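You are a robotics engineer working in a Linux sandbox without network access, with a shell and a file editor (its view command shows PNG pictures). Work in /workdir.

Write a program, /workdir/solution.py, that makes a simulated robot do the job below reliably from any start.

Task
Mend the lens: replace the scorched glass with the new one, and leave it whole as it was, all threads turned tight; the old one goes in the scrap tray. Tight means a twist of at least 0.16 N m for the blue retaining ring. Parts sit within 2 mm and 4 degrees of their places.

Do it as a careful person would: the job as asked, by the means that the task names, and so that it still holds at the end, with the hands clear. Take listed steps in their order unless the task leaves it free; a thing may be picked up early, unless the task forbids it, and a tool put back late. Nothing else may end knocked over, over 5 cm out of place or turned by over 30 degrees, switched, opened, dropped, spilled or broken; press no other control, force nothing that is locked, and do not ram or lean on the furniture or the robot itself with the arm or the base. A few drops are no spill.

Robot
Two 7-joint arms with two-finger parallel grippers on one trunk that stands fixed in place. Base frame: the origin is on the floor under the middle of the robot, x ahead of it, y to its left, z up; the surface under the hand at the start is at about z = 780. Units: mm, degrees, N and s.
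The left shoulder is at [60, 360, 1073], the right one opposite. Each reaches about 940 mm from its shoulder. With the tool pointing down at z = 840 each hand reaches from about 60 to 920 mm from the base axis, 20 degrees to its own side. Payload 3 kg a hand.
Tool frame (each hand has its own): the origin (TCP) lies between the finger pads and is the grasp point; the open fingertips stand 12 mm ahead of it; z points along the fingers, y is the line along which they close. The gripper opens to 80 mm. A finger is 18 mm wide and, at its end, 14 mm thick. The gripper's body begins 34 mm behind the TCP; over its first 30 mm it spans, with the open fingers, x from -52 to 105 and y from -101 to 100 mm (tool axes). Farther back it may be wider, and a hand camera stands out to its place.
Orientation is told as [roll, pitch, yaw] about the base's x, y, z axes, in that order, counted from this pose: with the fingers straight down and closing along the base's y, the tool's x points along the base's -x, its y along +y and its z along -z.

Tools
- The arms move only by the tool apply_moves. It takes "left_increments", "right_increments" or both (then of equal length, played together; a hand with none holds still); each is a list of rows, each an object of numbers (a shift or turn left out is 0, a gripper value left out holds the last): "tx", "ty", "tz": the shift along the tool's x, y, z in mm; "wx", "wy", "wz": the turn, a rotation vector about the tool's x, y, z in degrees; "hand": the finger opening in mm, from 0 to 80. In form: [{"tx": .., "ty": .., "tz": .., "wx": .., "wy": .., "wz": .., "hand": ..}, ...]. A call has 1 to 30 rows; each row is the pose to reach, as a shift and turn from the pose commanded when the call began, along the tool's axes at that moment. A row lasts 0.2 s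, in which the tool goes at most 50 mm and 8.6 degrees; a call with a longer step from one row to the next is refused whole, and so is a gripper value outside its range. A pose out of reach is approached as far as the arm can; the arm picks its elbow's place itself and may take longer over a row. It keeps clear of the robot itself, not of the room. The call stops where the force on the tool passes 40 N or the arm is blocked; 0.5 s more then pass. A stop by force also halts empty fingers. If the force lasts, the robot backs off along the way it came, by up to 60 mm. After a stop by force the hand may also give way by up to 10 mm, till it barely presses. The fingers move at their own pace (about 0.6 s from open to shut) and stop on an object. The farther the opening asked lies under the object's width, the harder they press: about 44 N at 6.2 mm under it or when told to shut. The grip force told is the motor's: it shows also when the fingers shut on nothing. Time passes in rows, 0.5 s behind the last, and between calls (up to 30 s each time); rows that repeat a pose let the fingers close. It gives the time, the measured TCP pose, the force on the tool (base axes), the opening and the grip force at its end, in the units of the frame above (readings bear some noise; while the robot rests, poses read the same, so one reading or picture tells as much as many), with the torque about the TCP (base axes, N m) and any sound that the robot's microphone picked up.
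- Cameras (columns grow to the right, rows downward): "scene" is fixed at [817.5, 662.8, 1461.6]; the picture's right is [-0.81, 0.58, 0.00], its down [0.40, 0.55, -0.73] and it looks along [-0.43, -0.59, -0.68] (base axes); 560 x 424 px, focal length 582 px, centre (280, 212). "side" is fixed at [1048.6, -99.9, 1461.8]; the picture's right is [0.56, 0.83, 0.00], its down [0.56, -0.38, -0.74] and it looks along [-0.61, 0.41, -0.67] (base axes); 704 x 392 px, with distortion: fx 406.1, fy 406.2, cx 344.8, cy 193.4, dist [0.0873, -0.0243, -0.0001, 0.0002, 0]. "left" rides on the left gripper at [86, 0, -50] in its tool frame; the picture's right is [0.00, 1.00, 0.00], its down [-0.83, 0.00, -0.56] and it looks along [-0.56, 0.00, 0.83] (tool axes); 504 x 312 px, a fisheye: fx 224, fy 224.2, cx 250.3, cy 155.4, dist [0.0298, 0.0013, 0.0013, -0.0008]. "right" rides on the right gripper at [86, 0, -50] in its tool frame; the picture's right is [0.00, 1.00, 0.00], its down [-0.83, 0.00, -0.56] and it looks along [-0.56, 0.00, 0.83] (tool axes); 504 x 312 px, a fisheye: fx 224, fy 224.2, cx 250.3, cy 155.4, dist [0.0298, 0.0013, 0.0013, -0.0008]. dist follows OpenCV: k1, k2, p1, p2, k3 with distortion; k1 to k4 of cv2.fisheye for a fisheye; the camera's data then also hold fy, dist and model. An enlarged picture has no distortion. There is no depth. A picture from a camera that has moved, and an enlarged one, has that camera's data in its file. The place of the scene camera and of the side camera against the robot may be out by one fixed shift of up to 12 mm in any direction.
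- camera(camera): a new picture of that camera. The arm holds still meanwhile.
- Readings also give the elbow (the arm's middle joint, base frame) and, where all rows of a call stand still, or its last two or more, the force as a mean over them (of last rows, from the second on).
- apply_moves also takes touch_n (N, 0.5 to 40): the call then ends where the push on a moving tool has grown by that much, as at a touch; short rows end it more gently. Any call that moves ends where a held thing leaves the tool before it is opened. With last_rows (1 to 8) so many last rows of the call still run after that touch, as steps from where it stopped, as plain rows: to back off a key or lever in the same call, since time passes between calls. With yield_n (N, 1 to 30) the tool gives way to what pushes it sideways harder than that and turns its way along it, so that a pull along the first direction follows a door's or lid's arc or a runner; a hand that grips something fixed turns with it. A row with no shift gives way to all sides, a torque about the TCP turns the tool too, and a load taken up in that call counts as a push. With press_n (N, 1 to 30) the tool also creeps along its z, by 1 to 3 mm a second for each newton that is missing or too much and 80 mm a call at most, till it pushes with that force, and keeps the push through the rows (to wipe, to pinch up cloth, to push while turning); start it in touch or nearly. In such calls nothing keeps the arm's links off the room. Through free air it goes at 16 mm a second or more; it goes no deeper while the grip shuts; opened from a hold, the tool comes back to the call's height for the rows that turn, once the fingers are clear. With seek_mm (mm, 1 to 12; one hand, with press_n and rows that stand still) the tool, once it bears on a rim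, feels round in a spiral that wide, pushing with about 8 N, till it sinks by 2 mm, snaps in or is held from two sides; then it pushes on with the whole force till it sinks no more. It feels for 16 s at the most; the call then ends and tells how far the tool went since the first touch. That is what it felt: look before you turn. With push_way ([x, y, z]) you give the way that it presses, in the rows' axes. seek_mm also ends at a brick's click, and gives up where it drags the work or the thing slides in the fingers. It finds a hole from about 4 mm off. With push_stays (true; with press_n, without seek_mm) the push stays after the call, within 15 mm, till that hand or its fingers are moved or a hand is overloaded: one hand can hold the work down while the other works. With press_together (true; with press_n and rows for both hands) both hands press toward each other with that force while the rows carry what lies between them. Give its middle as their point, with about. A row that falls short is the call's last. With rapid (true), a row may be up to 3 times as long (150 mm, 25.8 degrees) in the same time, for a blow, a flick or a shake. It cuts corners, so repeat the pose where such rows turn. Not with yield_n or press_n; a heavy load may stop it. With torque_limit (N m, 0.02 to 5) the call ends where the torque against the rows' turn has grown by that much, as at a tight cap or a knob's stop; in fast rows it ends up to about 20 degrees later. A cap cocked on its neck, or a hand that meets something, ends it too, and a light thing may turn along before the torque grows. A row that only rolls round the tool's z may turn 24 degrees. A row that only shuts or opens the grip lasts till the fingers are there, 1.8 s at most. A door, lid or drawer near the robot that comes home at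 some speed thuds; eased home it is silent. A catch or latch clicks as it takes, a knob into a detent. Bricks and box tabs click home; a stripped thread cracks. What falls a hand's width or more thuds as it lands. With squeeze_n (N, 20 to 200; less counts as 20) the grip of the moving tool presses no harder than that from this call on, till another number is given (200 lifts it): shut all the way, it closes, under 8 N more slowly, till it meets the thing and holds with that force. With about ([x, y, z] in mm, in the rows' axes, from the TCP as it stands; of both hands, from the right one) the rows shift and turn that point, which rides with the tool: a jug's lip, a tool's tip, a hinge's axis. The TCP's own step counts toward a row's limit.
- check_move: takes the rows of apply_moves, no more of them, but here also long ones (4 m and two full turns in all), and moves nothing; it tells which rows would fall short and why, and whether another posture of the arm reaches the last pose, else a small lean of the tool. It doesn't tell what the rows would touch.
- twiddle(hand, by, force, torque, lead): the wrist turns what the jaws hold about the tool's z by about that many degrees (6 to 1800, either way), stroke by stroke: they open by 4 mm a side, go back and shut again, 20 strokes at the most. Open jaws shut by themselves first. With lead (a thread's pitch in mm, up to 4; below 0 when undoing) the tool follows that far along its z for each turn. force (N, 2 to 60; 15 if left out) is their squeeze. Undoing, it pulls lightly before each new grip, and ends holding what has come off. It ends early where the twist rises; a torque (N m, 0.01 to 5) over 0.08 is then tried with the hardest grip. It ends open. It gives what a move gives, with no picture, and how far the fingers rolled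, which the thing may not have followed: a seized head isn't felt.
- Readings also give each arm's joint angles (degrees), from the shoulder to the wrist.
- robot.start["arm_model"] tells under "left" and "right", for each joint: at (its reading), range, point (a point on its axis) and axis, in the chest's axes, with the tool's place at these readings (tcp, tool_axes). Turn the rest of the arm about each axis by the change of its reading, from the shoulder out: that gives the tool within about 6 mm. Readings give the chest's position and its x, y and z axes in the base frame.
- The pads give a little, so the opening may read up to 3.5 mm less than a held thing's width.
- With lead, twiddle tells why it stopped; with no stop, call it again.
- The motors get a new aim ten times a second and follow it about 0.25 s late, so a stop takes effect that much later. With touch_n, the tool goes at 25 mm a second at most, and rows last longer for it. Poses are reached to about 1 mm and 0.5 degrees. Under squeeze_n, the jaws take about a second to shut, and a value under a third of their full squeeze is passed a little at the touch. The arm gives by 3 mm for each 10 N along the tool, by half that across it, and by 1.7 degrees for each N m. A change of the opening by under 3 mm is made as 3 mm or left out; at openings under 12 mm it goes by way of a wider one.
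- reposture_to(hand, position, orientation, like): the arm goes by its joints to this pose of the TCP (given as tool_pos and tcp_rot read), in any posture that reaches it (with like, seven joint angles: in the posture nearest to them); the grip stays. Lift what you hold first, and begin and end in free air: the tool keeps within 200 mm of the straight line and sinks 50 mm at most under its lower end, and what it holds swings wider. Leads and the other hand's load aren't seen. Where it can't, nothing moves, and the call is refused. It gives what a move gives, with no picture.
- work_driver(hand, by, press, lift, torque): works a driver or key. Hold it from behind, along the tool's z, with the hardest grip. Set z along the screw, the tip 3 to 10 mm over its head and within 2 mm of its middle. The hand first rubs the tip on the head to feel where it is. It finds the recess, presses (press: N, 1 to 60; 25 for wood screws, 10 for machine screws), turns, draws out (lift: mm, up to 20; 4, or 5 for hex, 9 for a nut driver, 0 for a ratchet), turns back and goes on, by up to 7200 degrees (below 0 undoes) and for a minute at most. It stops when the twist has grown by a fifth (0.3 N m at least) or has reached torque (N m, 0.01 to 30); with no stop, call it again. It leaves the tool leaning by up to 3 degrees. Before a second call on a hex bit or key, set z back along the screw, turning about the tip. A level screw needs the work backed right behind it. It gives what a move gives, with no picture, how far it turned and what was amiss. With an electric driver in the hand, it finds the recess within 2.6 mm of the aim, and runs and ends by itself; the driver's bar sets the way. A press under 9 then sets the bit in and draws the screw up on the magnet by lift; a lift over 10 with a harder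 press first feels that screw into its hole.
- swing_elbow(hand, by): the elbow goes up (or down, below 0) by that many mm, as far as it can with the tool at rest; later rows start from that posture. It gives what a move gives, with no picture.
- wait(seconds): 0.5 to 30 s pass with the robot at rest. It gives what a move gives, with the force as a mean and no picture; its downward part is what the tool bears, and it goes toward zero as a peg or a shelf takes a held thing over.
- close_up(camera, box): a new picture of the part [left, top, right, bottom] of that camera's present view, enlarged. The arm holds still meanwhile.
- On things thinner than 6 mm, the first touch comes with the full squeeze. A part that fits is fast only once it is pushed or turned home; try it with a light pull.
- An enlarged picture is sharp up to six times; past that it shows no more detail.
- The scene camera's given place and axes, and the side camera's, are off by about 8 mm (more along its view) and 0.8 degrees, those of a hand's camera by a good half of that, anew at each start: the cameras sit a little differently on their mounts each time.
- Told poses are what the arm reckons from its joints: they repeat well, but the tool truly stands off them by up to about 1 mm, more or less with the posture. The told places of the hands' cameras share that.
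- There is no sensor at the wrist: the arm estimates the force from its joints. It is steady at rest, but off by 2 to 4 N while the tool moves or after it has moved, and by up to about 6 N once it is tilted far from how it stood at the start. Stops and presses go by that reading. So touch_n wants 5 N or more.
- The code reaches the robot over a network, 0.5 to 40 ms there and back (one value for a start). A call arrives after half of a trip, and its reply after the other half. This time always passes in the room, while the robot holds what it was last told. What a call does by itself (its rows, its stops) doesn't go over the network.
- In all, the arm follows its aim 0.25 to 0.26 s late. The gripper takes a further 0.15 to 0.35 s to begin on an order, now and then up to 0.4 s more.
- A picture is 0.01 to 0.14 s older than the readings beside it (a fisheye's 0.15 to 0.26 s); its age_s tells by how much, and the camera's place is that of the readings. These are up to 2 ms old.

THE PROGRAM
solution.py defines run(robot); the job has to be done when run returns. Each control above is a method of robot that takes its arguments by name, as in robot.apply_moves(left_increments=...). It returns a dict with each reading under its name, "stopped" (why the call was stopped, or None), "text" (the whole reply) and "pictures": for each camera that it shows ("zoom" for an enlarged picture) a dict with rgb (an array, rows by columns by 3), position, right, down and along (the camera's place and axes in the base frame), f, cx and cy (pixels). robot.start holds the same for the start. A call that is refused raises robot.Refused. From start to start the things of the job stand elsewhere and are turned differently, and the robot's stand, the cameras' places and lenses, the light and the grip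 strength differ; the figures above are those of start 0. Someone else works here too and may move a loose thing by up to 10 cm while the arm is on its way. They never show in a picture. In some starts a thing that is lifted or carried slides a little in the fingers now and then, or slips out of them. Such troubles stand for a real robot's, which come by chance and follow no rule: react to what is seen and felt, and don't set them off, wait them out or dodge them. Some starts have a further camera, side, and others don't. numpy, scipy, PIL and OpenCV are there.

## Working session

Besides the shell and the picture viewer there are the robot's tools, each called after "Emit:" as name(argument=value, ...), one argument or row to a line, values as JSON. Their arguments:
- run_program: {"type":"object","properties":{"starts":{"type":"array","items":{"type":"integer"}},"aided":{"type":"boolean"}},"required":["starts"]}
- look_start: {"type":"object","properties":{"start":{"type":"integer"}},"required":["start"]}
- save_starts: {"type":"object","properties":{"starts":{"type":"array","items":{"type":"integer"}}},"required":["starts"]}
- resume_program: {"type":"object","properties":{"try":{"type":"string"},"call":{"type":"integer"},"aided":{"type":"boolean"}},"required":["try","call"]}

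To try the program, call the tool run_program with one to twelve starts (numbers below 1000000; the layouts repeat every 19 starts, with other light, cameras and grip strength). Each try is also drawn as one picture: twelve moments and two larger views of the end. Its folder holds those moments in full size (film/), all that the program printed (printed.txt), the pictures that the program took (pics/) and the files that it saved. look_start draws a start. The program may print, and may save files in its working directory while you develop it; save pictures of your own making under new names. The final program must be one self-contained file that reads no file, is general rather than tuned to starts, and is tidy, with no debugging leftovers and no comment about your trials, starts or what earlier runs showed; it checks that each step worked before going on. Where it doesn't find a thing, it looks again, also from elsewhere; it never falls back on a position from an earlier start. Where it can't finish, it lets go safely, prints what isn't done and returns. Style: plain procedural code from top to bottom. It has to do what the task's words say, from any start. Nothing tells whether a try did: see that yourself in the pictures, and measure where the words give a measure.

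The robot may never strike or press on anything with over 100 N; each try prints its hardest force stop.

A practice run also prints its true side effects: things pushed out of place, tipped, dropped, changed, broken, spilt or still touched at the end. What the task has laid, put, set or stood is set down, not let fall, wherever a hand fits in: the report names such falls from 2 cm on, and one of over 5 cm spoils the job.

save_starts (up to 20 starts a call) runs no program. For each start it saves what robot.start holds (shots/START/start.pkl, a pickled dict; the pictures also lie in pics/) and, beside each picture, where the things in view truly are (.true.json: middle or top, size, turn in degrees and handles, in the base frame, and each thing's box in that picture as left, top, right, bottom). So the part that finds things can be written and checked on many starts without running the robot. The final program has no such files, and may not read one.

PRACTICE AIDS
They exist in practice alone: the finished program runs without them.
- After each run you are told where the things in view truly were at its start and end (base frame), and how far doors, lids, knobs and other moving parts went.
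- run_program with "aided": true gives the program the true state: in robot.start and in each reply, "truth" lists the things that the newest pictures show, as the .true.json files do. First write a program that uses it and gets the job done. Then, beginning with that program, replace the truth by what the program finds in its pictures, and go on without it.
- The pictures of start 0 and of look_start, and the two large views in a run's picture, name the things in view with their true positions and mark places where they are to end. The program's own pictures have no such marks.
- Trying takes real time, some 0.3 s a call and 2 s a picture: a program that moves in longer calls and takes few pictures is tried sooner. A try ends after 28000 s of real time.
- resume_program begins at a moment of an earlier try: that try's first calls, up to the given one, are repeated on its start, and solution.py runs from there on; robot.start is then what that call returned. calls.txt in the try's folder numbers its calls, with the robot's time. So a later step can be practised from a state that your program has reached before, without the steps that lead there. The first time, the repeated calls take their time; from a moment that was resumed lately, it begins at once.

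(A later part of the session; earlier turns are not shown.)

View /tmp/m1.png

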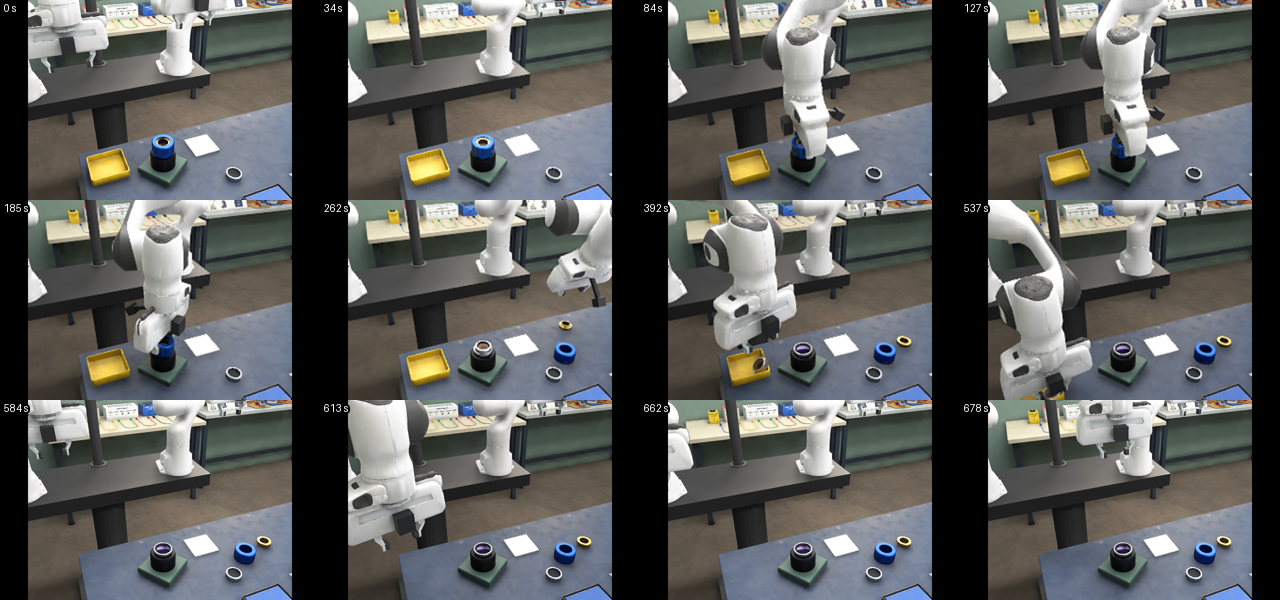

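```bash
cd /workdir && ls && cat build.sh && cat dev/p0_head.py dev/p5_slip.py dev/p6_main.py
```

```text
__pycache__
build.sh
dev
dev_v1
dev_v2
dev_v3
dev_v4
ed.py
mkresume.py
mont.py
pics
rep.sh
runs
shots
sol_018.py
sol_033.py
solution.py
start0
tab.py
#!/bin/bash
cd /workdir
if [ "$1" = final ]; then cat dev/p[0-9]_*.py > solution.py; else cat dev/p[0-9]_*.py dev/hooks.py $1 > solution.py; fi
python3 -m py_compile solution.py
"""Mend the lens: take the stack apart, scrap the scorched glass, build it up with the new one."""

import cv2
import numpy as np
from scipy.optimize import least_squares
from scipy.spatial.transform import Rotation

UP = np.array([0.0, 0.0, 1.0])

# The round parts, in mm: radii of the hole, the flat top face, the wall and the underside; whole
# height; height of the top face over the bench in the assembled lens; how deep the fingers take it.
PARTS = {
    "blue ring": dict(hole=18.0, face=27.0, wall=29.0, foot=27.9, height=34.0, seated=98.0, grip=15.5),
    "brass ring": dict(hole=13.5, face=20.2, wall=21.0, foot=15.5, height=15.0, seated=94.0, grip=8.5),
    "scorched glass": dict(hole=17.0, face=20.0, wall=21.0, foot=20.0, height=16.0, seated=84.0, grip=8.5),
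    "new glass": dict(hole=17.0, face=20.0, wall=21.0, foot=20.0, height=16.0, seated=84.0, grip=8.5),
    "neck": dict(hole=21.6, face=24.3, wall=25.0, height=74.0, seated=74.0),
}
STEPS = (
    ("blue ring", "bench", "unscrew the blue retaining ring"),
    ("brass ring", "bench", "take off the brass pressure ring"),
    ("scorched glass", "tray", "put the scorched glass in the scrap tray"),
    ("new glass", "lens", "set the new glass in the barrel"),
    ("brass ring", "lens", "put the brass pressure ring back"),
    ("blue ring", "lens", "screw the blue retaining ring tight"),
)
SPOKES = 120
SURE = 0.72
BENCH = 780.0
TRAY = dict(short=95.0, long=100.0, height=24.0, floor=4.0)
MAP_CELL = 4.0
BENCH_MAP = np.stack(np.meshgrid(np.arange(250, 1050, MAP_CELL), np.arange(-600, 700, MAP_CELL), [BENCH]), -1)[:, :, 0]

HANDS = ("left", "right")
SIDE = {"left": 1, "right": -1}
SHOULDER = {"left": np.array([60.0, 360.0]), "right": np.array([60.0, -360.0])}
REACH = 796.0
FINGERTIP = 12.0
GRIPPER_BODY = np.array([(x, y, z) for x in range(-45, 106, 15) for y in range(-100, 101, 20)
                         for z in (-34, -90, -150) if x < 40 or abs(y) < 30])
FINGER = np.array([(x, y + flare, z) for x in (-9, 9) for y in (0, 7, 14) for z, flare in ((12, 0), (0, 3), (-15, 9))])
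TRAVEL_HEIGHT = BENCH + 155.0
TOUCH = 6.0
SQUEEZE = 60.0
PITCH = 1.5
STROKE = 130.0
TIGHT = 0.28

# What the program knows: the last readings, the cameras, the places of things, the lens's parts.
known = {}


# ---------------------------------------------------------------- parts that slipped from the fingers

def relocate(robot, name, middle, axis):
    """Take a part across its wall and set it down in the open, as near upright as the hand leans; true if done."""
    hand, part = nearest_hand(middle), PARTS[name]
    if abs(axis[2]) < 0.96:
        yaws = np.degrees(np.arctan2(axis[1], axis[0])) + np.array([180, 0])
        leans = (0, 0), (0, 15), (0, -15), (-25, 0), (-40, 0)
    else:
        yaws = bearing_of(hand, middle) + np.array([90, -90, 45, -45, 0, 135, -135, 180])
        leans = (-25, 0), (-40, 0)
    known["place"][name] = middle
    set_fingers(robot, hand, min(80, 2 * part["wall"] + 18))
    if not descend(robot, hand, name, middle + 5 * UP, [attitude(yaw, *lean) for lean in leans for yaw in yaws], 4):
        return False
    set_fingers(robot, hand, 0)
    known["held"] = name
    cost, floor = free_spot(name, [hand])
    floor = floor if np.isfinite(cost) else np.r_[middle[:2], BENCH]
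    held_axis = tool_pose(hand)[1].T @ axis
    pitch = max(range(-42, 56), key=lambda pitch: attitude(0, pitch) @ held_axis @ UP)
    yaws = bearing_of(hand, floor) + np.array([90, -90, 60, -60, 120, -120])
    down = any(holds(hand) and descend(robot, hand, name, floor + 14 * UP, [attitude(yaw, lean) for yaw in yaws], 32)
               for lean in (pitch, 0))
    if holds(hand) and not down:
        put_back(robot, hand)
    else:
        known["place"][name] = np.r_[tool_pose(hand)[0][:2], BENCH + part["height"]]
        let_go(robot, hand, name)
    return rise(robot, hand)


def go_over(robot, hand, place, turn, beyond):
    """Take the hand high over a place, turned from its bearing, and beyond the place as far as it reaches."""
    bearing = bearing_of(hand, place)
    beyond = np.clip(REACH - stretch(hand, place), -55, beyond)
    travel(robot, hand, place + 120 * UP - beyond * facing(bearing)[:, 0], facing(bearing + turn))


def how_it_lies(robot, hand, name, place):
    """The pose of a part that leans or has tumbled at a place, looked at from several sides; or None."""
    for turn, beyond in ((0, 55), (90, 0), (-90, 0), (0, 0)):
        go_over(robot, hand, place, turn, beyond)
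        picture = close_up(robot, hand, place, 70)
        fit = picture and find_leaning(picture, name, place)
        if picture and not (fit and fit["axis"][2] < 0.96):
            fit = find_tumbled(picture, name, place, 70, 0.5)
        if fit:
            return fit
    return None


def set_upright(robot, name, place):
    """Look at a part from above and, if it leans or has tumbled, turn it until it stands upright; true if it does."""
    for _ in range(6):
        hand = nearest_hand(place)
        go_over(robot, hand, place, 0, 55)
        if spot(robot, hand, name):
            return True
        fit = how_it_lies(robot, hand, name, place)
        if not (fit and relocate(robot, name, fit["middle"], fit["axis"])):
            return False
        place = place_of(name)
    return False


def sighting(robot, camera, name):
    """Roughly where a camera shows a part, however it lies, or None."""
    if spot(robot, camera, name):
        return place_of(name)
    fit = camera in known["mount"] and find_tumbled(overview(robot, camera), name, tool_pose(camera)[0], 400, 1.0)
    return fit["middle"] if fit else None


def recover(robot, hand, name):
    """Find a loose part anew, first under the hand, and see that it stands upright; true if it does."""
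    known["held"] = None
    rise(robot, hand)
    set_fingers(robot, hand, 80)
    below = np.r_[tool_pose(hand)[0][:2], BENCH + PARTS[name]["height"]]
    tries = 0
    for camera in viewpoints(robot, hand):
        place = sighting(robot, camera, name)
        if place is None and tries > 0:
            continue
        if set_upright(robot, name, below if place is None else place):
            return True
        tries += 1
        if tries == 5:
            break
    return False


# ---------------------------------------------------------------- the job

def tighten(robot, hand):
    """Take the blue ring afresh on the lens, screw it tight and let go; true if it is tight."""
    for _ in range(3):
        tight = grip(robot, hand, "blue ring") and screw_on(robot, hand)
        if known["held"]:
            let_go(robot, hand, "blue ring", 11)
        if tight:
            return True
    return False


def fit_in_lens(robot, hand, name):
    """Put the held part on top of the lens, and see that it sits level, centred and fully down."""
    if not seat(robot, hand, name):
        return False
    middle = known["place"]["lens"]
    let_go(robot, hand, name, 11)
    known["stack"].append(name)
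    found = (name != "blue ring" or tighten(robot, hand)) and hover(robot, hand, name, 50)
    if not found:
        return False
    x, y, z = found[0]["centre"] - np.r_[middle[:2], BENCH + PARTS[name]["seated"]]
    centred = name == "blue ring" or np.hypot(x, y) < 3
    return centred and abs(z) < 2 and angle_between(found[0]["axis"], UP) < 2.5


def view_tray(robot, hand):
    """Look at the tray from above, finding it anew if it is gone; true if it was seen from there."""
    for _ in range(3):
        place = known["place"]["tray"].copy()
        place[:2] += (SHOULDER[hand] - place[:2]) * max(0, 1 - (REACH - 25) / stretch(hand, place))
        travel(robot, hand, place + 190 * UP, facing(bearing_of(hand, place)))
        if spot(robot, hand, "tray"):
            return True
        if not search(robot, "tray", hand):
            return False
    return False


def in_tray(name):
    offset = place_of(name) - known["place"]["tray"]
    return np.linalg.norm(offset[:2]) < 40 and offset[2] < PARTS[name]["height"] + 6


def put_in_tray(robot, hand, name):
    """Stand the held part in the middle of the tray, and see that it lies there."""
    if not (stand_on(robot, hand, name, known["place"]["tray"]) and view_tray(robot, hand)):
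        return False
    fit = look_closely(robot, hand, name, 22)
    if fit:
        remember(name, fit)
    return bool(fit or search(robot, name, hand)) and in_tray(name)


def choose_hand(name, goal):
    """The hand that takes the part next, and the hands that must reach it if it is to be set aside."""
    hands, source = list(known["mount"]), place_of(name)
    nearest = nearest_hand(source)
    if goal == "bench":
        able = [hand for hand in hands if stretch(hand, source) < REACH] or [nearest]
        hand = min(able, key=lambda hand: free_spot(name, [hand])[0] + max(0, stretch(hand, source) - 700))
        return hand, [hand]
    ends = [source, known["place"][goal]]
    hand = min(hands, key=lambda hand: stretch(hand, ends).max())
    if stretch(hand, ends).max() < REACH or nearest == nearest_hand(ends[1]):
        return hand, []
    return nearest, hands


def bring(robot, name, goal):
    """Take a part to the "bench", the "tray" or the "lens"; true when it is there."""
    misses = 0
    for _ in range(14):
        hand, users = choose_hand(name, goal)
        if users:
            survey(robot, hand)
        elif goal == "tray" and not view_tray(robot, hand):
            return False
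        hand, users = choose_hand(name, goal)
        misses = 0 if pick_up(robot, hand, name) else misses + 1
        if not misses:
            if users:
                done = set_aside(robot, hand, name, users) and goal == "bench"
            else:
                done = put_in_tray(robot, hand, name) if goal == "tray" else fit_in_lens(robot, hand, name)
            if done:
                return True
            if holds(hand) and not set_aside(robot, hand, name, [hand]) and holds(hand):
                return False
        if name not in known["stack"] and (misses or known["held"]):
            if not recover(robot, hand, name):
                return goal == "tray" and in_tray(name)
            if misses > 1:
                relocate(robot, name, place_of(name) - PARTS[name]["height"] / 2 * UP, UP)
    return False


def prepare(robot):
    """Find the things of the job, calibrate the hands' cameras and map the bench; true on success."""
    if not all(search(robot, name) for name in ("blue ring", "new glass", "tray")):
        return False
    for hand in sorted(HANDS, key=lambda hand: -stretch(hand, known["place"]["lens"])):
        for _ in range(3):
            if calibrate(robot, hand):
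                survey(robot, hand)
                break
            if not search(robot, "blue ring", hand):
                return False
    return bool(known["mount"])


def run(robot):
    known.update(reading=robot.start, mount={}, place={}, axis={}, held=None, stopped_yaws=[],
                 bare=np.zeros(BENCH_MAP.shape[:2], bool), stack=["neck", "scorched glass", "brass ring", "blue ring"])
    steps = list(STEPS)
    try:
        ready = prepare(robot)
        while ready and steps and bring(robot, *steps[0][:2]):
            steps.pop(0)
    except robot.Refused as refusal:
        print("The robot refused a call:", refusal)
    if steps:
        print("Not done:", "; ".join(words for _, _, words in steps))
    else:
        print("The lens is mended, and the scorched glass is in the scrap tray.")
    for hand in HANDS:
        if holds(hand):
            put_back(robot, hand)
    known["held"] = None
    for hand in HANDS:
        go_home(robot, hand)
```

```bash
cd /workdir && cat dev/p2_motion.py dev/p3_look.py dev/p4_work.py; cat /tmp/mk.sh; cat mkresume.py; cat dev/slips.py
```

```text
# ---------------------------------------------------------------- moving the arms

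def facing(yaw, axis=UP):
    """Tool axes for a yaw about the vertical, with the fingers pointing against axis."""
    lean = Rotation.align_vectors([axis], [UP])[0]
    return (lean * Rotation.from_euler("z", yaw, degrees=True)).as_matrix() @ np.diag([-1.0, 1.0, -1.0])


def attitude(yaw, pitch, bank=0.0):
    """Tool axes for a yaw, pitched about the closing line (the camera rising) and banked across it."""
    return facing(yaw) @ Rotation.from_rotvec([bank, pitch, 0.0], degrees=True).as_matrix()


def tool_pose(hand, reading=None):
    reading = reading or known["reading"]
    turn = Rotation.from_euler("xyz", reading[hand + "_tcp_rot"], degrees=True)
    return np.array(reading[hand + "_tool_pos"], float), turn.as_matrix() @ facing(0)


def stretch(hand, place):
    return np.linalg.norm(np.asarray(place)[..., :2] - SHOULDER[hand], axis=-1)


def nearest_hand(place):
    return min(known["mount"], key=lambda hand: stretch(hand, place))


def bearing_of(hand, place):
    x, y = place[:2] - SHOULDER[hand]
    return float(np.degrees(np.arctan2(y, x)))


def yaw_of(hand, place, axes):
    """The tool's yaw, counted without a jump through the range of the wrist."""
    bearing = bearing_of(hand, place)
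    yaw = np.degrees(np.arctan2(-axes[1, 0], -axes[0, 0]))
    return bearing + SIDE[hand] * ((SIDE[hand] * (yaw - bearing) + 225) % 360 - 225)


def rows_to(hand, position, axes, step, turn_step=8.0):
    here, present = tool_pose(hand)
    shift = present.T @ (position - here)
    turn = Rotation.from_matrix(present.T @ axes).as_rotvec(degrees=True)
    count = int(np.clip(np.ceil(max(np.linalg.norm(shift) / step, np.linalg.norm(turn) / turn_step)), 1, 28))
    return [dict(zip(("tx", "ty", "tz", "wx", "wy", "wz"), (np.r_[shift, turn] * row / count).tolist()))
            for row in range(1, count + 1)]


def play(robot, hand, rows, **options):
    """Run rows on one hand; true if nothing stopped them."""
    known["reading"] = robot.apply_moves(**{hand + "_increments": rows}, **options)
    return not known["reading"]["stopped"]


def move(robot, hand, position, axes=None, step=30.0, turn_step=8.0, rest=0, **options):
    """One straight move to a pose in the base frame; true if nothing stopped it."""
    rows = rows_to(hand, position, tool_pose(hand)[1] if axes is None else axes, step, turn_step)
    return play(robot, hand, rows + rows[-1:] * rest, **options)


def roll(robot, hand, yaw, height, turn_step=8.0, **options):
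    """Turn the upright tool on its own axis to a yaw and a height; true if nothing stopped it."""
    position, axes = tool_pose(hand)
    turn, sink = yaw_of(hand, position, axes) - yaw, position[2] - height
    count = int(np.clip(np.ceil(abs(turn) / turn_step), 1, 29))
    rows = [{"wz": float(turn * row / count), "tz": float(sink * row / count)} for row in range(1, count + 1)]
    return play(robot, hand, rows + rows[-1:], **options)


def can_reach(robot, hand, position, axes):
    reply = robot.check_move(**{hand + "_increments": rows_to(hand, position, axes, 40)})
    return "every row is in reach" in reply["text"]


def set_fingers(robot, hand, opening):
    play(robot, hand, [{"hand": float(opening)}] * 3, squeeze_n=SQUEEZE)


def clear_height():
    """How high the tool has to be for the fingers, and what they hold, to pass over the lens."""
    if not known["held"]:
        return TRAVEL_HEIGHT
    part = PARTS[known["held"]]
    return place_of(known["stack"][-1])[2] + 12 + part["height"] + FINGERTIP - part["grip"]


def rise(robot, hand, step=15.0):
    position = tool_pose(hand)[0]
    return position[2] > clear_height() - 3 or move(robot, hand, np.r_[position[:2], clear_height()], step=step)


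def glide(robot, hand, position, axes):
    """Go up, across above everything on the bench, and down to a pose; true on arrival."""
    here, present = tool_pose(hand)
    first, last = yaw_of(hand, here, present), yaw_of(hand, position, axes)
    step = 15 if known["held"] else 30
    if np.linalg.norm(position[:2] - here[:2]) > 20 or abs(last - first) > 20:
        if not rise(robot, hand):
            return False
        start, end = tool_pose(hand)[0], np.r_[position[:2], max(position[2], clear_height())]
        legs = int(abs(last - first) // 120) + 1
        for leg in range(1, legs + 1):
            share = leg / legs
            turned = axes if leg == legs else facing(first + share * (last - first))
            if not move(robot, hand, start + share * (end - start), turned, step, rest=1):
                return False
        if position[2] >= clear_height():
            return np.linalg.norm(tool_pose(hand)[0] - position) < 6
    return move(robot, hand, position, axes, 15, rest=1) and np.linalg.norm(tool_pose(hand)[0] - position) < 6


def go_home(robot, hand):
    home = np.array([400.0, SIDE[hand] * 400.0, BENCH + 320.0])
    return np.linalg.norm(tool_pose(hand)[0] - home) < 10 or glide(robot, hand, home, facing(0))


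def travel(robot, hand, position, axes):
    """Glide to a pose with the other hand out of the way."""
    go_home(robot, HANDS[hand == "left"])
    return glide(robot, hand, position, axes)


def feel_down(robot, hand, goal, axes, step, beyond=0.0):
    """Go along the fingers to goal, or that much beyond it, until a touch; how far short of goal it ended."""
    for _ in range(2):
        free = move(robot, hand, goal + beyond * axes[:, 2], axes, step, touch_n=TOUCH)
        short = float((goal - tool_pose(hand)[0]) @ axes[:, 2])
        if free or short < 1.5 or (known["held"] and not holds(hand)):
            break
    return short


def crowding(points):
    """From 0 to 1: how far the bench under points is taken by other things."""
    crowded = cv2.GaussianBlur(1 - known["bare"].astype(np.float32), (0, 0), 1.5)
    cells = np.rint((points[:, :2] - BENCH_MAP[0, 0, :2]) / MAP_CELL).astype(int)
    column, row = np.clip(cells, 0, np.array(crowded.shape[::-1]) - 1).T
    return crowded[row, column]


def hindrance(name, position, axes):
    """How deep the gripper, open round a part, would stand in other things, the lens's parts counting most."""
    finger = FINGER + [0, PARTS[name]["wall"] + 9, 0]
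    points = position + np.vstack([GRIPPER_BODY, finger, finger * [1, -1, 1]]) @ axes.T
    depth = np.maximum(BENCH + 30 * crowding(points) - points[:, 2], 0).sum()
    for other in PARTS.keys() - {name}:
        top = place_of(other)
        over = np.linalg.norm(points[:, :2] - top[:2], axis=1) < PARTS[other]["wall"] + 10
        depth += 10 * np.maximum(top[2] + 5 - points[over, 2], 0).sum()
    return round(depth)


def descend(robot, hand, name, goal, attitudes, allowed):
    """Lower the tool to goal, or to a touch at most allowed above it, in the least hindered attitude that works."""
    for axes in sorted(attitudes, key=lambda axes: hindrance(name, goal + allowed / 2 * UP, axes))[:6]:
        if travel(robot, hand, goal + 130 * UP, axes) and can_reach(robot, hand, goal, axes):
            if move(robot, hand, goal + 50 * UP, axes, 5, touch_n=TOUCH):
                move(robot, hand, goal, axes, 2, touch_n=TOUCH)
            if tool_pose(hand)[0][2] < goal[2] + allowed:
                return True
        rise(robot, hand)
        if known["held"] and not holds(hand):
            break
    return False


def grip_yaw(hand, place, opening):
    """The yaw that keeps the body off the lens, and the fingers over bare bench and off where they were stopped."""
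    along, across = np.meshgrid([-9.0, 0.0, 9.0], np.outer([-1, 1], opening / 2 + np.array([2, 9, 16])).ravel())
    fingers = np.column_stack([along.ravel(), across.ravel()])
    choices = []
    for wrist in range(-185, 100, 10):
        yaw = bearing_of(hand, place) + SIDE[hand] * wrist
        flat = facing(yaw)[:2, :2]
        x, y = flat.T @ (known["place"]["lens"] - place)[:2]
        room = np.hypot(max(-52 - x, x - 105, 0), max(abs(y) - 101, 0)) - 35
        cost = 3 * max(0, 25 - room) + abs(wrist) / 20
        cost += sum(15 * np.cos(np.radians(yaw - stopped)) ** 8 for stopped in known["stopped_yaws"])
        for outline, weight in ((fingers, 40), (GRIPPER_BODY[:, :2], 15)):
            cost += weight * crowding(place[:2] + outline @ flat.T).mean()
        choices.append((cost, yaw))
    return min(choices)[1]


# ---------------------------------------------------------------- looking

def camera_now(robot, camera):
    """The camera's data for the present pose of its hand."""
    picture = robot.start["pictures"][camera]
    if camera not in HANDS:
        return picture
    (position, axes), (first_position, first_axes) = tool_pose(camera), tool_pose(camera, robot.start)
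    turn = axes @ first_axes.T
    moved = {key: turn @ picture[key] for key in ("right", "down", "along")}
    moved["position"] = position + turn @ (picture["position"] - first_position)
    return remounted(dict(picture, **moved), known["mount"].get(camera, np.zeros(6)))


def from_lens():
    return np.linalg.norm(BENCH_MAP[..., :2] - known["place"]["lens"][:2], axis=-1)


def bench_room():
    """For each cell of the bare bench that adjoins the lens, how far the nearest thing or edge is."""
    room = cv2.distanceTransform(np.pad(known["bare"], 1).astype(np.uint8), cv2.DIST_L2, 5)[1:-1, 1:-1] * MAP_CELL
    count, labels = cv2.connectedComponents((room > 6).astype(np.uint8))
    adjoining = np.bincount(labels[from_lens() < 130], minlength=count) > 100
    return room * (adjoining[labels] & (labels > 0))


def overview(robot, camera):
    """A whole picture; that of a calibrated hand camera also renews the map of bare bench."""
    picture = robot.camera(camera=camera)["pictures"][camera]
    if camera not in known["mount"]:
        return picture
    picture = remounted(picture, known["mount"][camera])
    tones, visible = bench_tones(picture)
    sight = BENCH_MAP - picture["position"]
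    visible &= np.linalg.norm(sight[..., :2], axis=-1) < 1.3 * -sight[..., 2]
    visible &= sight @ picture["down"] < (0.03 if known["held"] else 0.25) * (sight @ picture["along"])
    sample = visible & (bench_room() > 0)
    if sample.sum() < 500:
        sample = visible & (from_lens() < 200) & (tones[..., 2] > tones[..., 1] + 0.05)
    if sample.sum() > 200:
        known["bare"][visible] = bare_bench(tones, np.median(tones[sample], axis=0))[visible]
    return picture


def close_up(robot, camera, centre, radius):
    """An enlarged picture of a level disc, or None if its middle is out of view."""
    view = camera_now(robot, camera)
    if not in_picture(view, project(view, centre), 8):
        return None
    size = np.array(view["rgb"].shape[1::-1])
    pixels = np.clip(project(view, centre + radius * spokes(UP, 24)), 0, size)
    middle, half = (pixels.min(0) + pixels.max(0)) / 2, max(np.ptp(pixels, axis=0).max() / 2, 36)
    box = np.r_[np.maximum(middle - half, 0), np.minimum(middle + half, size)]
    picture = robot.close_up(camera=camera, box=[int(edge) for edge in box])["pictures"]["zoom"]
    return remounted(picture, known["mount"].get(camera, np.zeros(6)))


def place_of(name):
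    """Where the middle of a part's top face was last seen."""
    if name in known["stack"]:
        return np.r_[known["place"]["lens"][:2], BENCH + PARTS[name]["seated"]]
    return known["place"][name]


def remember(name, fit):
    known["place"]["lens" if name in known["stack"] else name] = fit["centre"]
    known["axis"][name] = fit.get("axis", UP)


def look(robot, camera, name, guess, span, depths=(0.0,), axes=(UP,)):
    """Measure a part near guess in an enlarged picture; None unless it is clearly that part."""
    picture = close_up(robot, camera, guess, PARTS[name]["wall"] + span + 3)
    if picture is None:
        return None
    fit = measure(picture, name, guess, span, depths, axes, may_lean=len(axes) > 1)
    return dict(fit, picture=picture) if fit and fit["score"] > 0.48 else None


def look_closely(robot, hand, name, span):
    """Measure a part from above it, wherever it stands: in the lens, on the bench or on an edge."""
    if name in known["stack"]:
        return look(robot, hand, name, place_of(name), span, (0.0, -2.0, 2.0, -4.0, -6.0), leanings(UP, 6))
    axes = leanings(UP, 5, 10) + leanings(known["axis"].get(name, UP), 2.5)
    return look(robot, hand, name, place_of(name), span, (0.0, -2.5, 2.5, -5.0, 5.0), axes)


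def matches(robot, camera, name, *first):
    """The good fits of a part's top face in a camera's view: at the places given first, then at the likeliest."""
    picture, part = overview(robot, camera), PARTS[name]
    loose = name not in known["stack"]
    tops = [part["height"] + 2, part["height"] + 20, part["seated"] + 4] if loose else [part["seated"]]
    candidates = [candidate for top in tops for candidate in
                  rim_candidates(picture, name, BENCH_MAP.mean((0, 1)) + top * UP, UP, 480, 1.5, 5)]
    candidates += [(np.inf, place, UP) for place in first]
    tried = []
    for score, place, _ in sorted(candidates, key=lambda candidate: -candidate[0]):
        sight = (place - picture["position"]) / np.linalg.norm(place - picture["position"])
        if score < 0.2 or len(tried) == 5 + len(first) or any(angle_between(sight, other) < 1 for other in tried):
            continue
        tried.append(sight)
        fit = look(robot, camera, name, place, 8, np.arange(-16, 17, 4.0), leanings(UP, 10) if loose else (UP,))
        if fit and fit["score"] > SURE and abs(fit["centre"][2] - place[2]) < 30:
            scorched = "glass" in name and scorched_share(fit["picture"], fit) > 0.1
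            yield dict(fit, scorched=scorched, centre=fit["centre"] if camera in known["mount"] else place)


def match_glass(robot, camera, name):
    """The fit of the named glass in a camera's view, or None.

    The scorch hardly shows from below, so a clear glass is also told by where the other one should stand.
    """
    other, stray = ("new glass", 115) if name == "scorched glass" else ("scorched glass", 30)
    clear = []
    for fit in matches(robot, camera, name, place_of(other)):
        if not fit["scorched"]:
            clear.append((np.linalg.norm((fit["centre"] - place_of(other))[:2]), fit))
        elif name == "scorched glass":
            return fit
    nearest = min((distance for distance, _ in clear), default=0)
    mine = [fit for distance, fit in clear if nearest > stray or distance > nearest + 10]
    return max(mine, key=lambda fit: fit["score"], default=None)


def spot(robot, camera, name):
    """Find a part or the tray anywhere in a camera's view and remember its place; true if found."""
    if name == "tray":
        fit = find_tray(overview(robot, camera))
    elif "glass" in name:
        fit = match_glass(robot, camera, name)
    else:
        fit = next(matches(robot, camera, name), None)
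    if fit:
        remember(name, fit)
    return bool(fit)


def viewpoints(robot, hand):
    """The cameras to look with in turn: as they stand, then with the hands taken to other places."""
< truncated lines 325-366 >
...ring[2]], UP)
                misses.append(radii - PARTS["blue ring"][key])
        return np.concatenate(misses)

    def misfit(values):
        return np.r_[values[:3] / 8, values[3:6] / 0.4, np.arcsinh(2 * rim_misses(values)) / 4]

    values = least_squares(misfit, np.r_[np.zeros(6), guess[:2]]).x
    known["place"]["lens"] = np.r_[values[6:], ring[2]]
    if np.percentile(np.abs(rim_misses(values)), 90) > 1.2:
        return False
    known["mount"][hand] = values[:6]
    return True


def survey(robot, hand):
    """Map the bare bench on a hand's side of the lens."""
    lens = known["place"]["lens"]
    for back, aside in ((130, 170), (130, 20)):
        travel(robot, hand, np.array([min(lens[0] - back, 600), lens[1] + SIDE[hand] * aside, BENCH + 280]), facing(0))
        overview(robot, hand)


def free_spot(name, hands):
    """The cost of the best bare place for a part that the hands reach (infinite without one), and the place."""
    wall, room, distance = PARTS[name]["wall"], bench_room(), from_lens()
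    far = np.max([stretch(hand, BENCH_MAP) for hand in hands], axis=0)
    cost = 6 * np.maximum(0, wall + 34 - room) + np.maximum(0, 160 - distance) + 0.3 * distance
    cost += 0.5 * np.maximum(0, far - 740)
    cost[(room < wall + 6) | (far > REACH - 8) | (distance < 110)] = np.inf
    best = np.unravel_index(cost.argmin(), cost.shape)
    return cost[best], BENCH_MAP[best].copy()


def mark_taken(place, radius):
    known["bare"][np.linalg.norm(BENCH_MAP[..., :2] - place[:2], axis=-1) < radius] = False


# ---------------------------------------------------------------- handling parts

def holds(hand):
    """Whether the fingers press on something as wide as the part that they should hold."""
    gap, force = known["reading"][hand + "_finger_gap"], known["reading"][hand + "_gripper_force"]
    return bool(known["held"]) and abs(gap - (2 * PARTS[known["held"]]["wall"] - 1.3)) < 3 and force > 8


def in_hand(robot, hand, name):
    """The middle and the axis of the held part's top face in the tool's frame, or None."""
    position, axes = tool_pose(hand)
    guess = position + axes[:, 2] * (FINGERTIP - PARTS[name]["grip"])
    fit = look(robot, hand, name, guess, 8, (0.0, 1.5, -1.5, 3.0, -3.0, 4.5, 6.0), leanings(-axes[:, 2], 5, 10))
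    return fit and (axes.T @ (fit["centre"] - position), axes.T @ fit["axis"])


def carrying_pose(hold, yaw, top):
    """The tool pose that puts a held part upright with the middle of its top face at top."""
    centre, axis = hold
    axes = facing(yaw)
    if angle_between(axes @ axis, UP) > 0.7:
        axes = Rotation.align_vectors([UP], [axes @ axis])[0].as_matrix() @ axes
    return top - axes @ centre, axes


def let_go(robot, hand, name, clearance=8.0):
    """Open the fingers and draw the hand straight back."""
    set_fingers(robot, hand, min(80, 2 * (PARTS[name]["wall"] + clearance)))
    known["held"] = None
    position, axes = tool_pose(hand)
    move(robot, hand, position - 45 * axes[:, 2], step=12, rest=1)


def hover(robot, hand, name, height):
    """Go over a part and measure it, finding it anew if it is gone; the fit and the yaw, or None."""
    for _ in range(4):
        place = place_of(name)
        if stretch(hand, place) > REACH + 12:
            return None
        if name in known["stack"]:
            yaw = bearing_of(hand, place)
        else:
            yaw = grip_yaw(hand, place, 2 * PARTS[name]["wall"] + 16)
        if known["held"]:
            travel(robot, hand, np.r_[place[:2], clear_height()], facing(yaw))
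            if not holds(hand):
                return None
        travel(robot, hand, place + height * UP, facing(yaw))
        if known["held"] and not holds(hand):
            return None
        fit = look_closely(robot, hand, name, 22)
        if fit:
            remember(name, fit)
            if np.linalg.norm(fit["centre"][:2] - place[:2]) < 10:
                return fit, yaw
        elif not search(robot, name, hand):
            return None
    return None


def grip(robot, hand, name):
    """Close the fingers on a part's wall, squarely and to the right depth; true if it is held."""
    part = PARTS[name]
    found = hover(robot, hand, name, 85)
    if not found:
        return False
    fit, yaw = found
    if name not in known["stack"]:
        overview(robot, hand)
        yaw = grip_yaw(hand, fit["centre"], 2 * part["wall"] + 16)
        travel(robot, hand, fit["centre"] + 85 * UP, facing(yaw))
    set_fingers(robot, hand, min(80, 2 * part["wall"] + 18))
    axis = fit["axis"] if angle_between(fit["axis"], UP) > 2 else UP
    axes = facing(yaw, axis)
    if axis is not UP and not can_reach(robot, hand, fit["centre"], axes):
        axis, axes = UP, facing(yaw)
    if feel_down(robot, hand, fit["centre"] + 28 * axis, axes, 5) > 3:
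        return False
    fit = look(robot, hand, name, fit["centre"], 8, (0.0, -1.5, 1.5), leanings(fit["axis"], 4))
    if not fit:
        return False
    remember(name, fit)
    move(robot, hand, fit["centre"] + (FINGERTIP + 5) * axis, axes, 8, touch_n=TOUCH)
    if feel_down(robot, hand, fit["centre"] + (FINGERTIP - part["grip"]) * axis, axes, 3) > 2:
        known["stopped_yaws"].append(yaw)
        return False
    known["stopped_yaws"].clear()
    set_fingers(robot, hand, 0)
    known["held"] = name
    hold = holds(hand) and in_hand(robot, hand, name)
    if not hold or np.linalg.norm(hold[0][:2]) > 2.5:
        let_go(robot, hand, name)
        return False
    return True


def regrip(robot, hand, yaw, height):
    """Open the fingers, turn the hand round the blue ring and close them again; true if it is held."""
    set_fingers(robot, hand, 74)
    if not roll(robot, hand, yaw, height):
        return False
    set_fingers(robot, hand, 0)
    return holds(hand)


def unscrew(robot, hand):
    """Turn the gripped blue ring, stroke by stroke, until a light pull lifts it; true if it is then held."""
    position = tool_pose(hand)[0]
    bearing, height = bearing_of(hand, position), position[2]
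    for _ in range(12):
        height += PITCH * STROKE / 360
        if not roll(robot, hand, bearing + STROKE / 2, height):
            return False
        play(robot, hand, [{"tz": -float(lift)} for lift in range(1, 10)], touch_n=8)
        if tool_pose(hand)[0][2] > height + 5 and known["reading"][hand + "_contact_force"][2] > -10:
            return holds(hand)
        if not regrip(robot, hand, bearing - STROKE / 2, height):
            return False
    return False


def twist_of(robot, hand):
    """Twist the blue ring a little further and let it go; the torque that the hand loses by that."""
    play(robot, hand, [{"wz": 1.5}, {"wz": 3.0}, {"wz": 3.0}])
    twisting = known["reading"][hand + "_moment"][2]
    set_fingers(robot, hand, 74)
    return twisting - known["reading"][hand + "_moment"][2]


def screw_on(robot, hand):
    """Turn the gripped blue ring on, stroke by stroke, until it is tight; true if it is."""
    position = tool_pose(hand)[0]
    bearing, height = bearing_of(hand, position), position[2]
    lowest = BENCH + PARTS["blue ring"]["seated"] + FINGERTIP - PARTS["blue ring"]["grip"]
    for _ in range(24):
        height = max(lowest, height - PITCH * STROKE / 360)
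        if not roll(robot, hand, bearing - STROKE / 2, height - 1, 5, torque_limit=0.32):
            if not holds(hand):
                return False
            twist = twist_of(robot, hand)
            if twist > TIGHT:
                print(f"The blue ring is tightened to {twist:.2f} N m.")
                return True
        if not regrip(robot, hand, bearing + STROKE / 2, height):
            return False
    return False


def pick_up(robot, hand, name):
    """Take a part off the lens or off the bench and lift it clear; true if it is held."""
    if not grip(robot, hand, name):
        rise(robot, hand)
        return False
    if name == "blue ring" and name in known["stack"] and not unscrew(robot, hand):
        let_go(robot, hand, name, 11)
        return False
    if name in known["stack"]:
        known["place"][name] = place_of(name)
        known["stack"].remove(name)
    position, axes = tool_pose(hand)
    move(robot, hand, position - 20 * axes[:, 2], step=5)
    return holds(hand)


def stand_on(robot, hand, name, floor):
    """Carry the held part over a level floor, lower it until it stands, and let go; true if it did."""
    yaw = grip_yaw(hand, floor, 2 * PARTS[name]["wall"] + 14)
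    if not (travel(robot, hand, np.r_[floor[:2], clear_height()], facing(yaw)) and holds(hand)):
        return False
    top = floor + PARTS[name]["height"] * UP
    hold = in_hand(robot, hand, name) or (np.array([0, 0, FINGERTIP - PARTS[name]["grip"]]), -UP)
    goal, axes = carrying_pose(hold, yaw, top)
    if angle_between(hold[1], -UP) > 3 and not can_reach(robot, hand, goal, axes):
        goal, axes = carrying_pose((hold[0], -UP), yaw, top)
    stood = feel_down(robot, hand, goal + 10 * UP, axes, 5) < 3 and holds(hand)
    if not (stood and -5 < feel_down(robot, hand, goal, axes, 2, beyond=8) < 7 and holds(hand)):
        rise(robot, hand)
        return False
    known["place"][name] = tool_pose(hand)[0] + axes @ hold[0]
    mark_taken(floor, PARTS[name]["wall"])
    let_go(robot, hand, name, 5.5)
    return True


def set_aside(robot, hand, name, hands):
    """Stand the held part on bare bench where the given hands reach it; true if it stands there."""
    for _ in range(5):
        cost, place = free_spot(name, hands)
        if np.isinf(cost) or not holds(hand):
            return False
        if stand_on(robot, hand, name, place):
            return True
        if holds(hand):
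            overview(robot, hand)
            mark_taken(place, 15)
    return False


def put_back(robot, hand):
    """Lower the held part where it was taken from until it touches, and let go."""
    name = known["held"]
    if name not in known["stack"]:
        place = place_of(name)
        axes = facing(grip_yaw(hand, place, 2 * PARTS[name]["wall"] + 14))
        travel(robot, hand, np.r_[place[:2], clear_height()], axes)
        feel_down(robot, hand, np.r_[place[:2], BENCH + FINGERTIP], axes, 3)
    let_go(robot, hand, name, 5.5)


def seat(robot, hand, name):
    """Lower the held part into or onto the top of the lens; true once it is down, still in the fingers."""
    below = known["stack"][-1]
    lead_in = PARTS[below]["seated"] - (PARTS[name]["seated"] - PARTS[name]["height"])
    allowed = 6.0 if name == "blue ring" else 1.5
    for _ in range(4):
        found = holds(hand) and hover(robot, hand, below, 107 if name == "blue ring" else 76)
        hold = found and in_hand(robot, hand, name)
        if not hold or angle_between(hold[1], -UP) > 4:
            return False
        fit, yaw = found
        goal, axes = carrying_pose(hold, yaw, np.r_[fit["centre"][:2], BENCH + PARTS[name]["seated"]])
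        if feel_down(robot, hand, goal + (lead_in + 4) * UP, axes, 5) < 2 and holds(hand):
            short = feel_down(robot, hand, goal, axes, 1.5, beyond=4)
            if short > allowed and holds(hand):
                play(robot, hand, [{}] * 3, press_n=8, seek_mm=3)
                short = float(tool_pose(hand)[0][2] - goal[2])
            if -3 < short < allowed and holds(hand):
                return True
        rise(robot, hand, 8)
    return False
#!/bin/bash
# run known hand name goal word
cat > /tmp/e_case.py <<EOT
def experiment(robot):
    ok = recover(robot, "$3", "$4")
    _print("recover", ok, _n[0], place_of("$4"), [(t["centre"], t.get("tilt")) for t in truth(robot, "$6")], "in tray", in_tray("$4"))
    if ok: _print("bring", bring(robot, "$4", "$5"), _n[0], [(t["centre"], t.get("tilt")) for t in truth(robot, "$6")])
EOT
cd /workdir; python3 mkresume.py runs/$1/known_$2.pkl /tmp/e_case.py && echo built
"""usage: mkresume.py known.pkl experiment.py  -> builds solution.py with restore(robot) available"""
import sys, pickle, base64, zlib, subprocess, numpy as np
k = pickle.load(open(sys.argv[1], "rb"))
def plain(v):
    if isinstance(v, np.ndarray): return ("arr", v.tolist(), str(v.dtype))
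    if isinstance(v, dict): return {a: plain(b) for a, b in v.items()}
    return v
blob = base64.b64encode(zlib.compress(pickle.dumps(plain(k), 2))).decode()
src = '''
import base64 as _b64, zlib as _zlib
def _unplain(v):
    if isinstance(v, tuple) and v and v[0] == "arr": return np.array(v[1], v[2])
    if isinstance(v, dict): return {a: _unplain(b) for a, b in v.items()}
    return v
def restore(robot):
    known.update(_unplain(_pickle.loads(_zlib.decompress(_b64.b64decode("%s")))))
    known.setdefault("axis", {}); known.setdefault("stopped_yaws", [])
    pictures = {}
    start = robot.wait(seconds=0.5)
    for camera in ("left", "right", "scene", "side"):
        try: pictures[camera] = robot.camera(camera=camera)["pictures"][camera]
        except Exception: pass
    robot.start = dict(start, pictures=pictures)
    known["reading"] = start
def keep(tag, picture):
    _pickle.dump({a: b for a, b in picture.items() if a != "smooth"}, open("k_%%s.pkl" %% tag, "wb"))
    cv2.imwrite("k_%%s.png" %% tag, picture["rgb"][..., ::-1])
def truth(robot, word):
    for camera in ("scene", "left", "right"):
        found = [t for t in robot.camera(camera=camera).get("truth", []) if word in t["name"]]
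        if found: return found
    return []
''' % blob
src += open(sys.argv[2]).read()
src += '''
def run(robot):
    robot = _Proxy(robot)
    try:
        restore(robot)
        experiment(robot)
    finally: _pickle.dump(_plain(), open("known_end.pkl", "wb"))
'''
open("/tmp/e_resume.py", "w").write(src)
subprocess.check_call(["./build.sh", "/tmp/e_resume.py"])


# ======== staged slips ========
import random as _random
_play = play
_slip = dict(left=4, rng=None)
def play(robot, hand, rows, **options):
    if _slip["rng"] is None:
        _slip["rng"] = _random.Random(int(robot.start["pictures"]["scene"]["rgb"].sum()))
    rng, name = _slip["rng"], known["held"]
    last = rows[-1]
    way = np.hypot(last.get("tx", 0), last.get("ty", 0))
    if name and name not in known["stack"] and not options and way > 50 and _slip["left"] and holds(hand) and _depth[0] < 4 and rng.random() < 0.5:
        _slip["left"] -= 1
        i = rng.randrange(0, max(1, len(rows) - 2))
        rows = [dict(row, hand=2 * PARTS[name]["wall"] + 10) if k >= i else row for k, row in enumerate(rows[:i + 4])]
        _play(robot, hand, rows)
        set_fingers(robot, hand, 0)
        robot.wait(seconds=1)
        word = {"blue ring": "blue ret"}.get(name, name[:5])
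        found = [(t["centre"], t.get("tilt")) for c in ("scene", hand) for t in robot.camera(camera=c).get("truth", []) if word in t["name"]]
        _say("STAGED", name, found[:1]); _print("staged", _n[0], name, found[:1])
        return False
    return _play(robot, hand, rows, **options)
```

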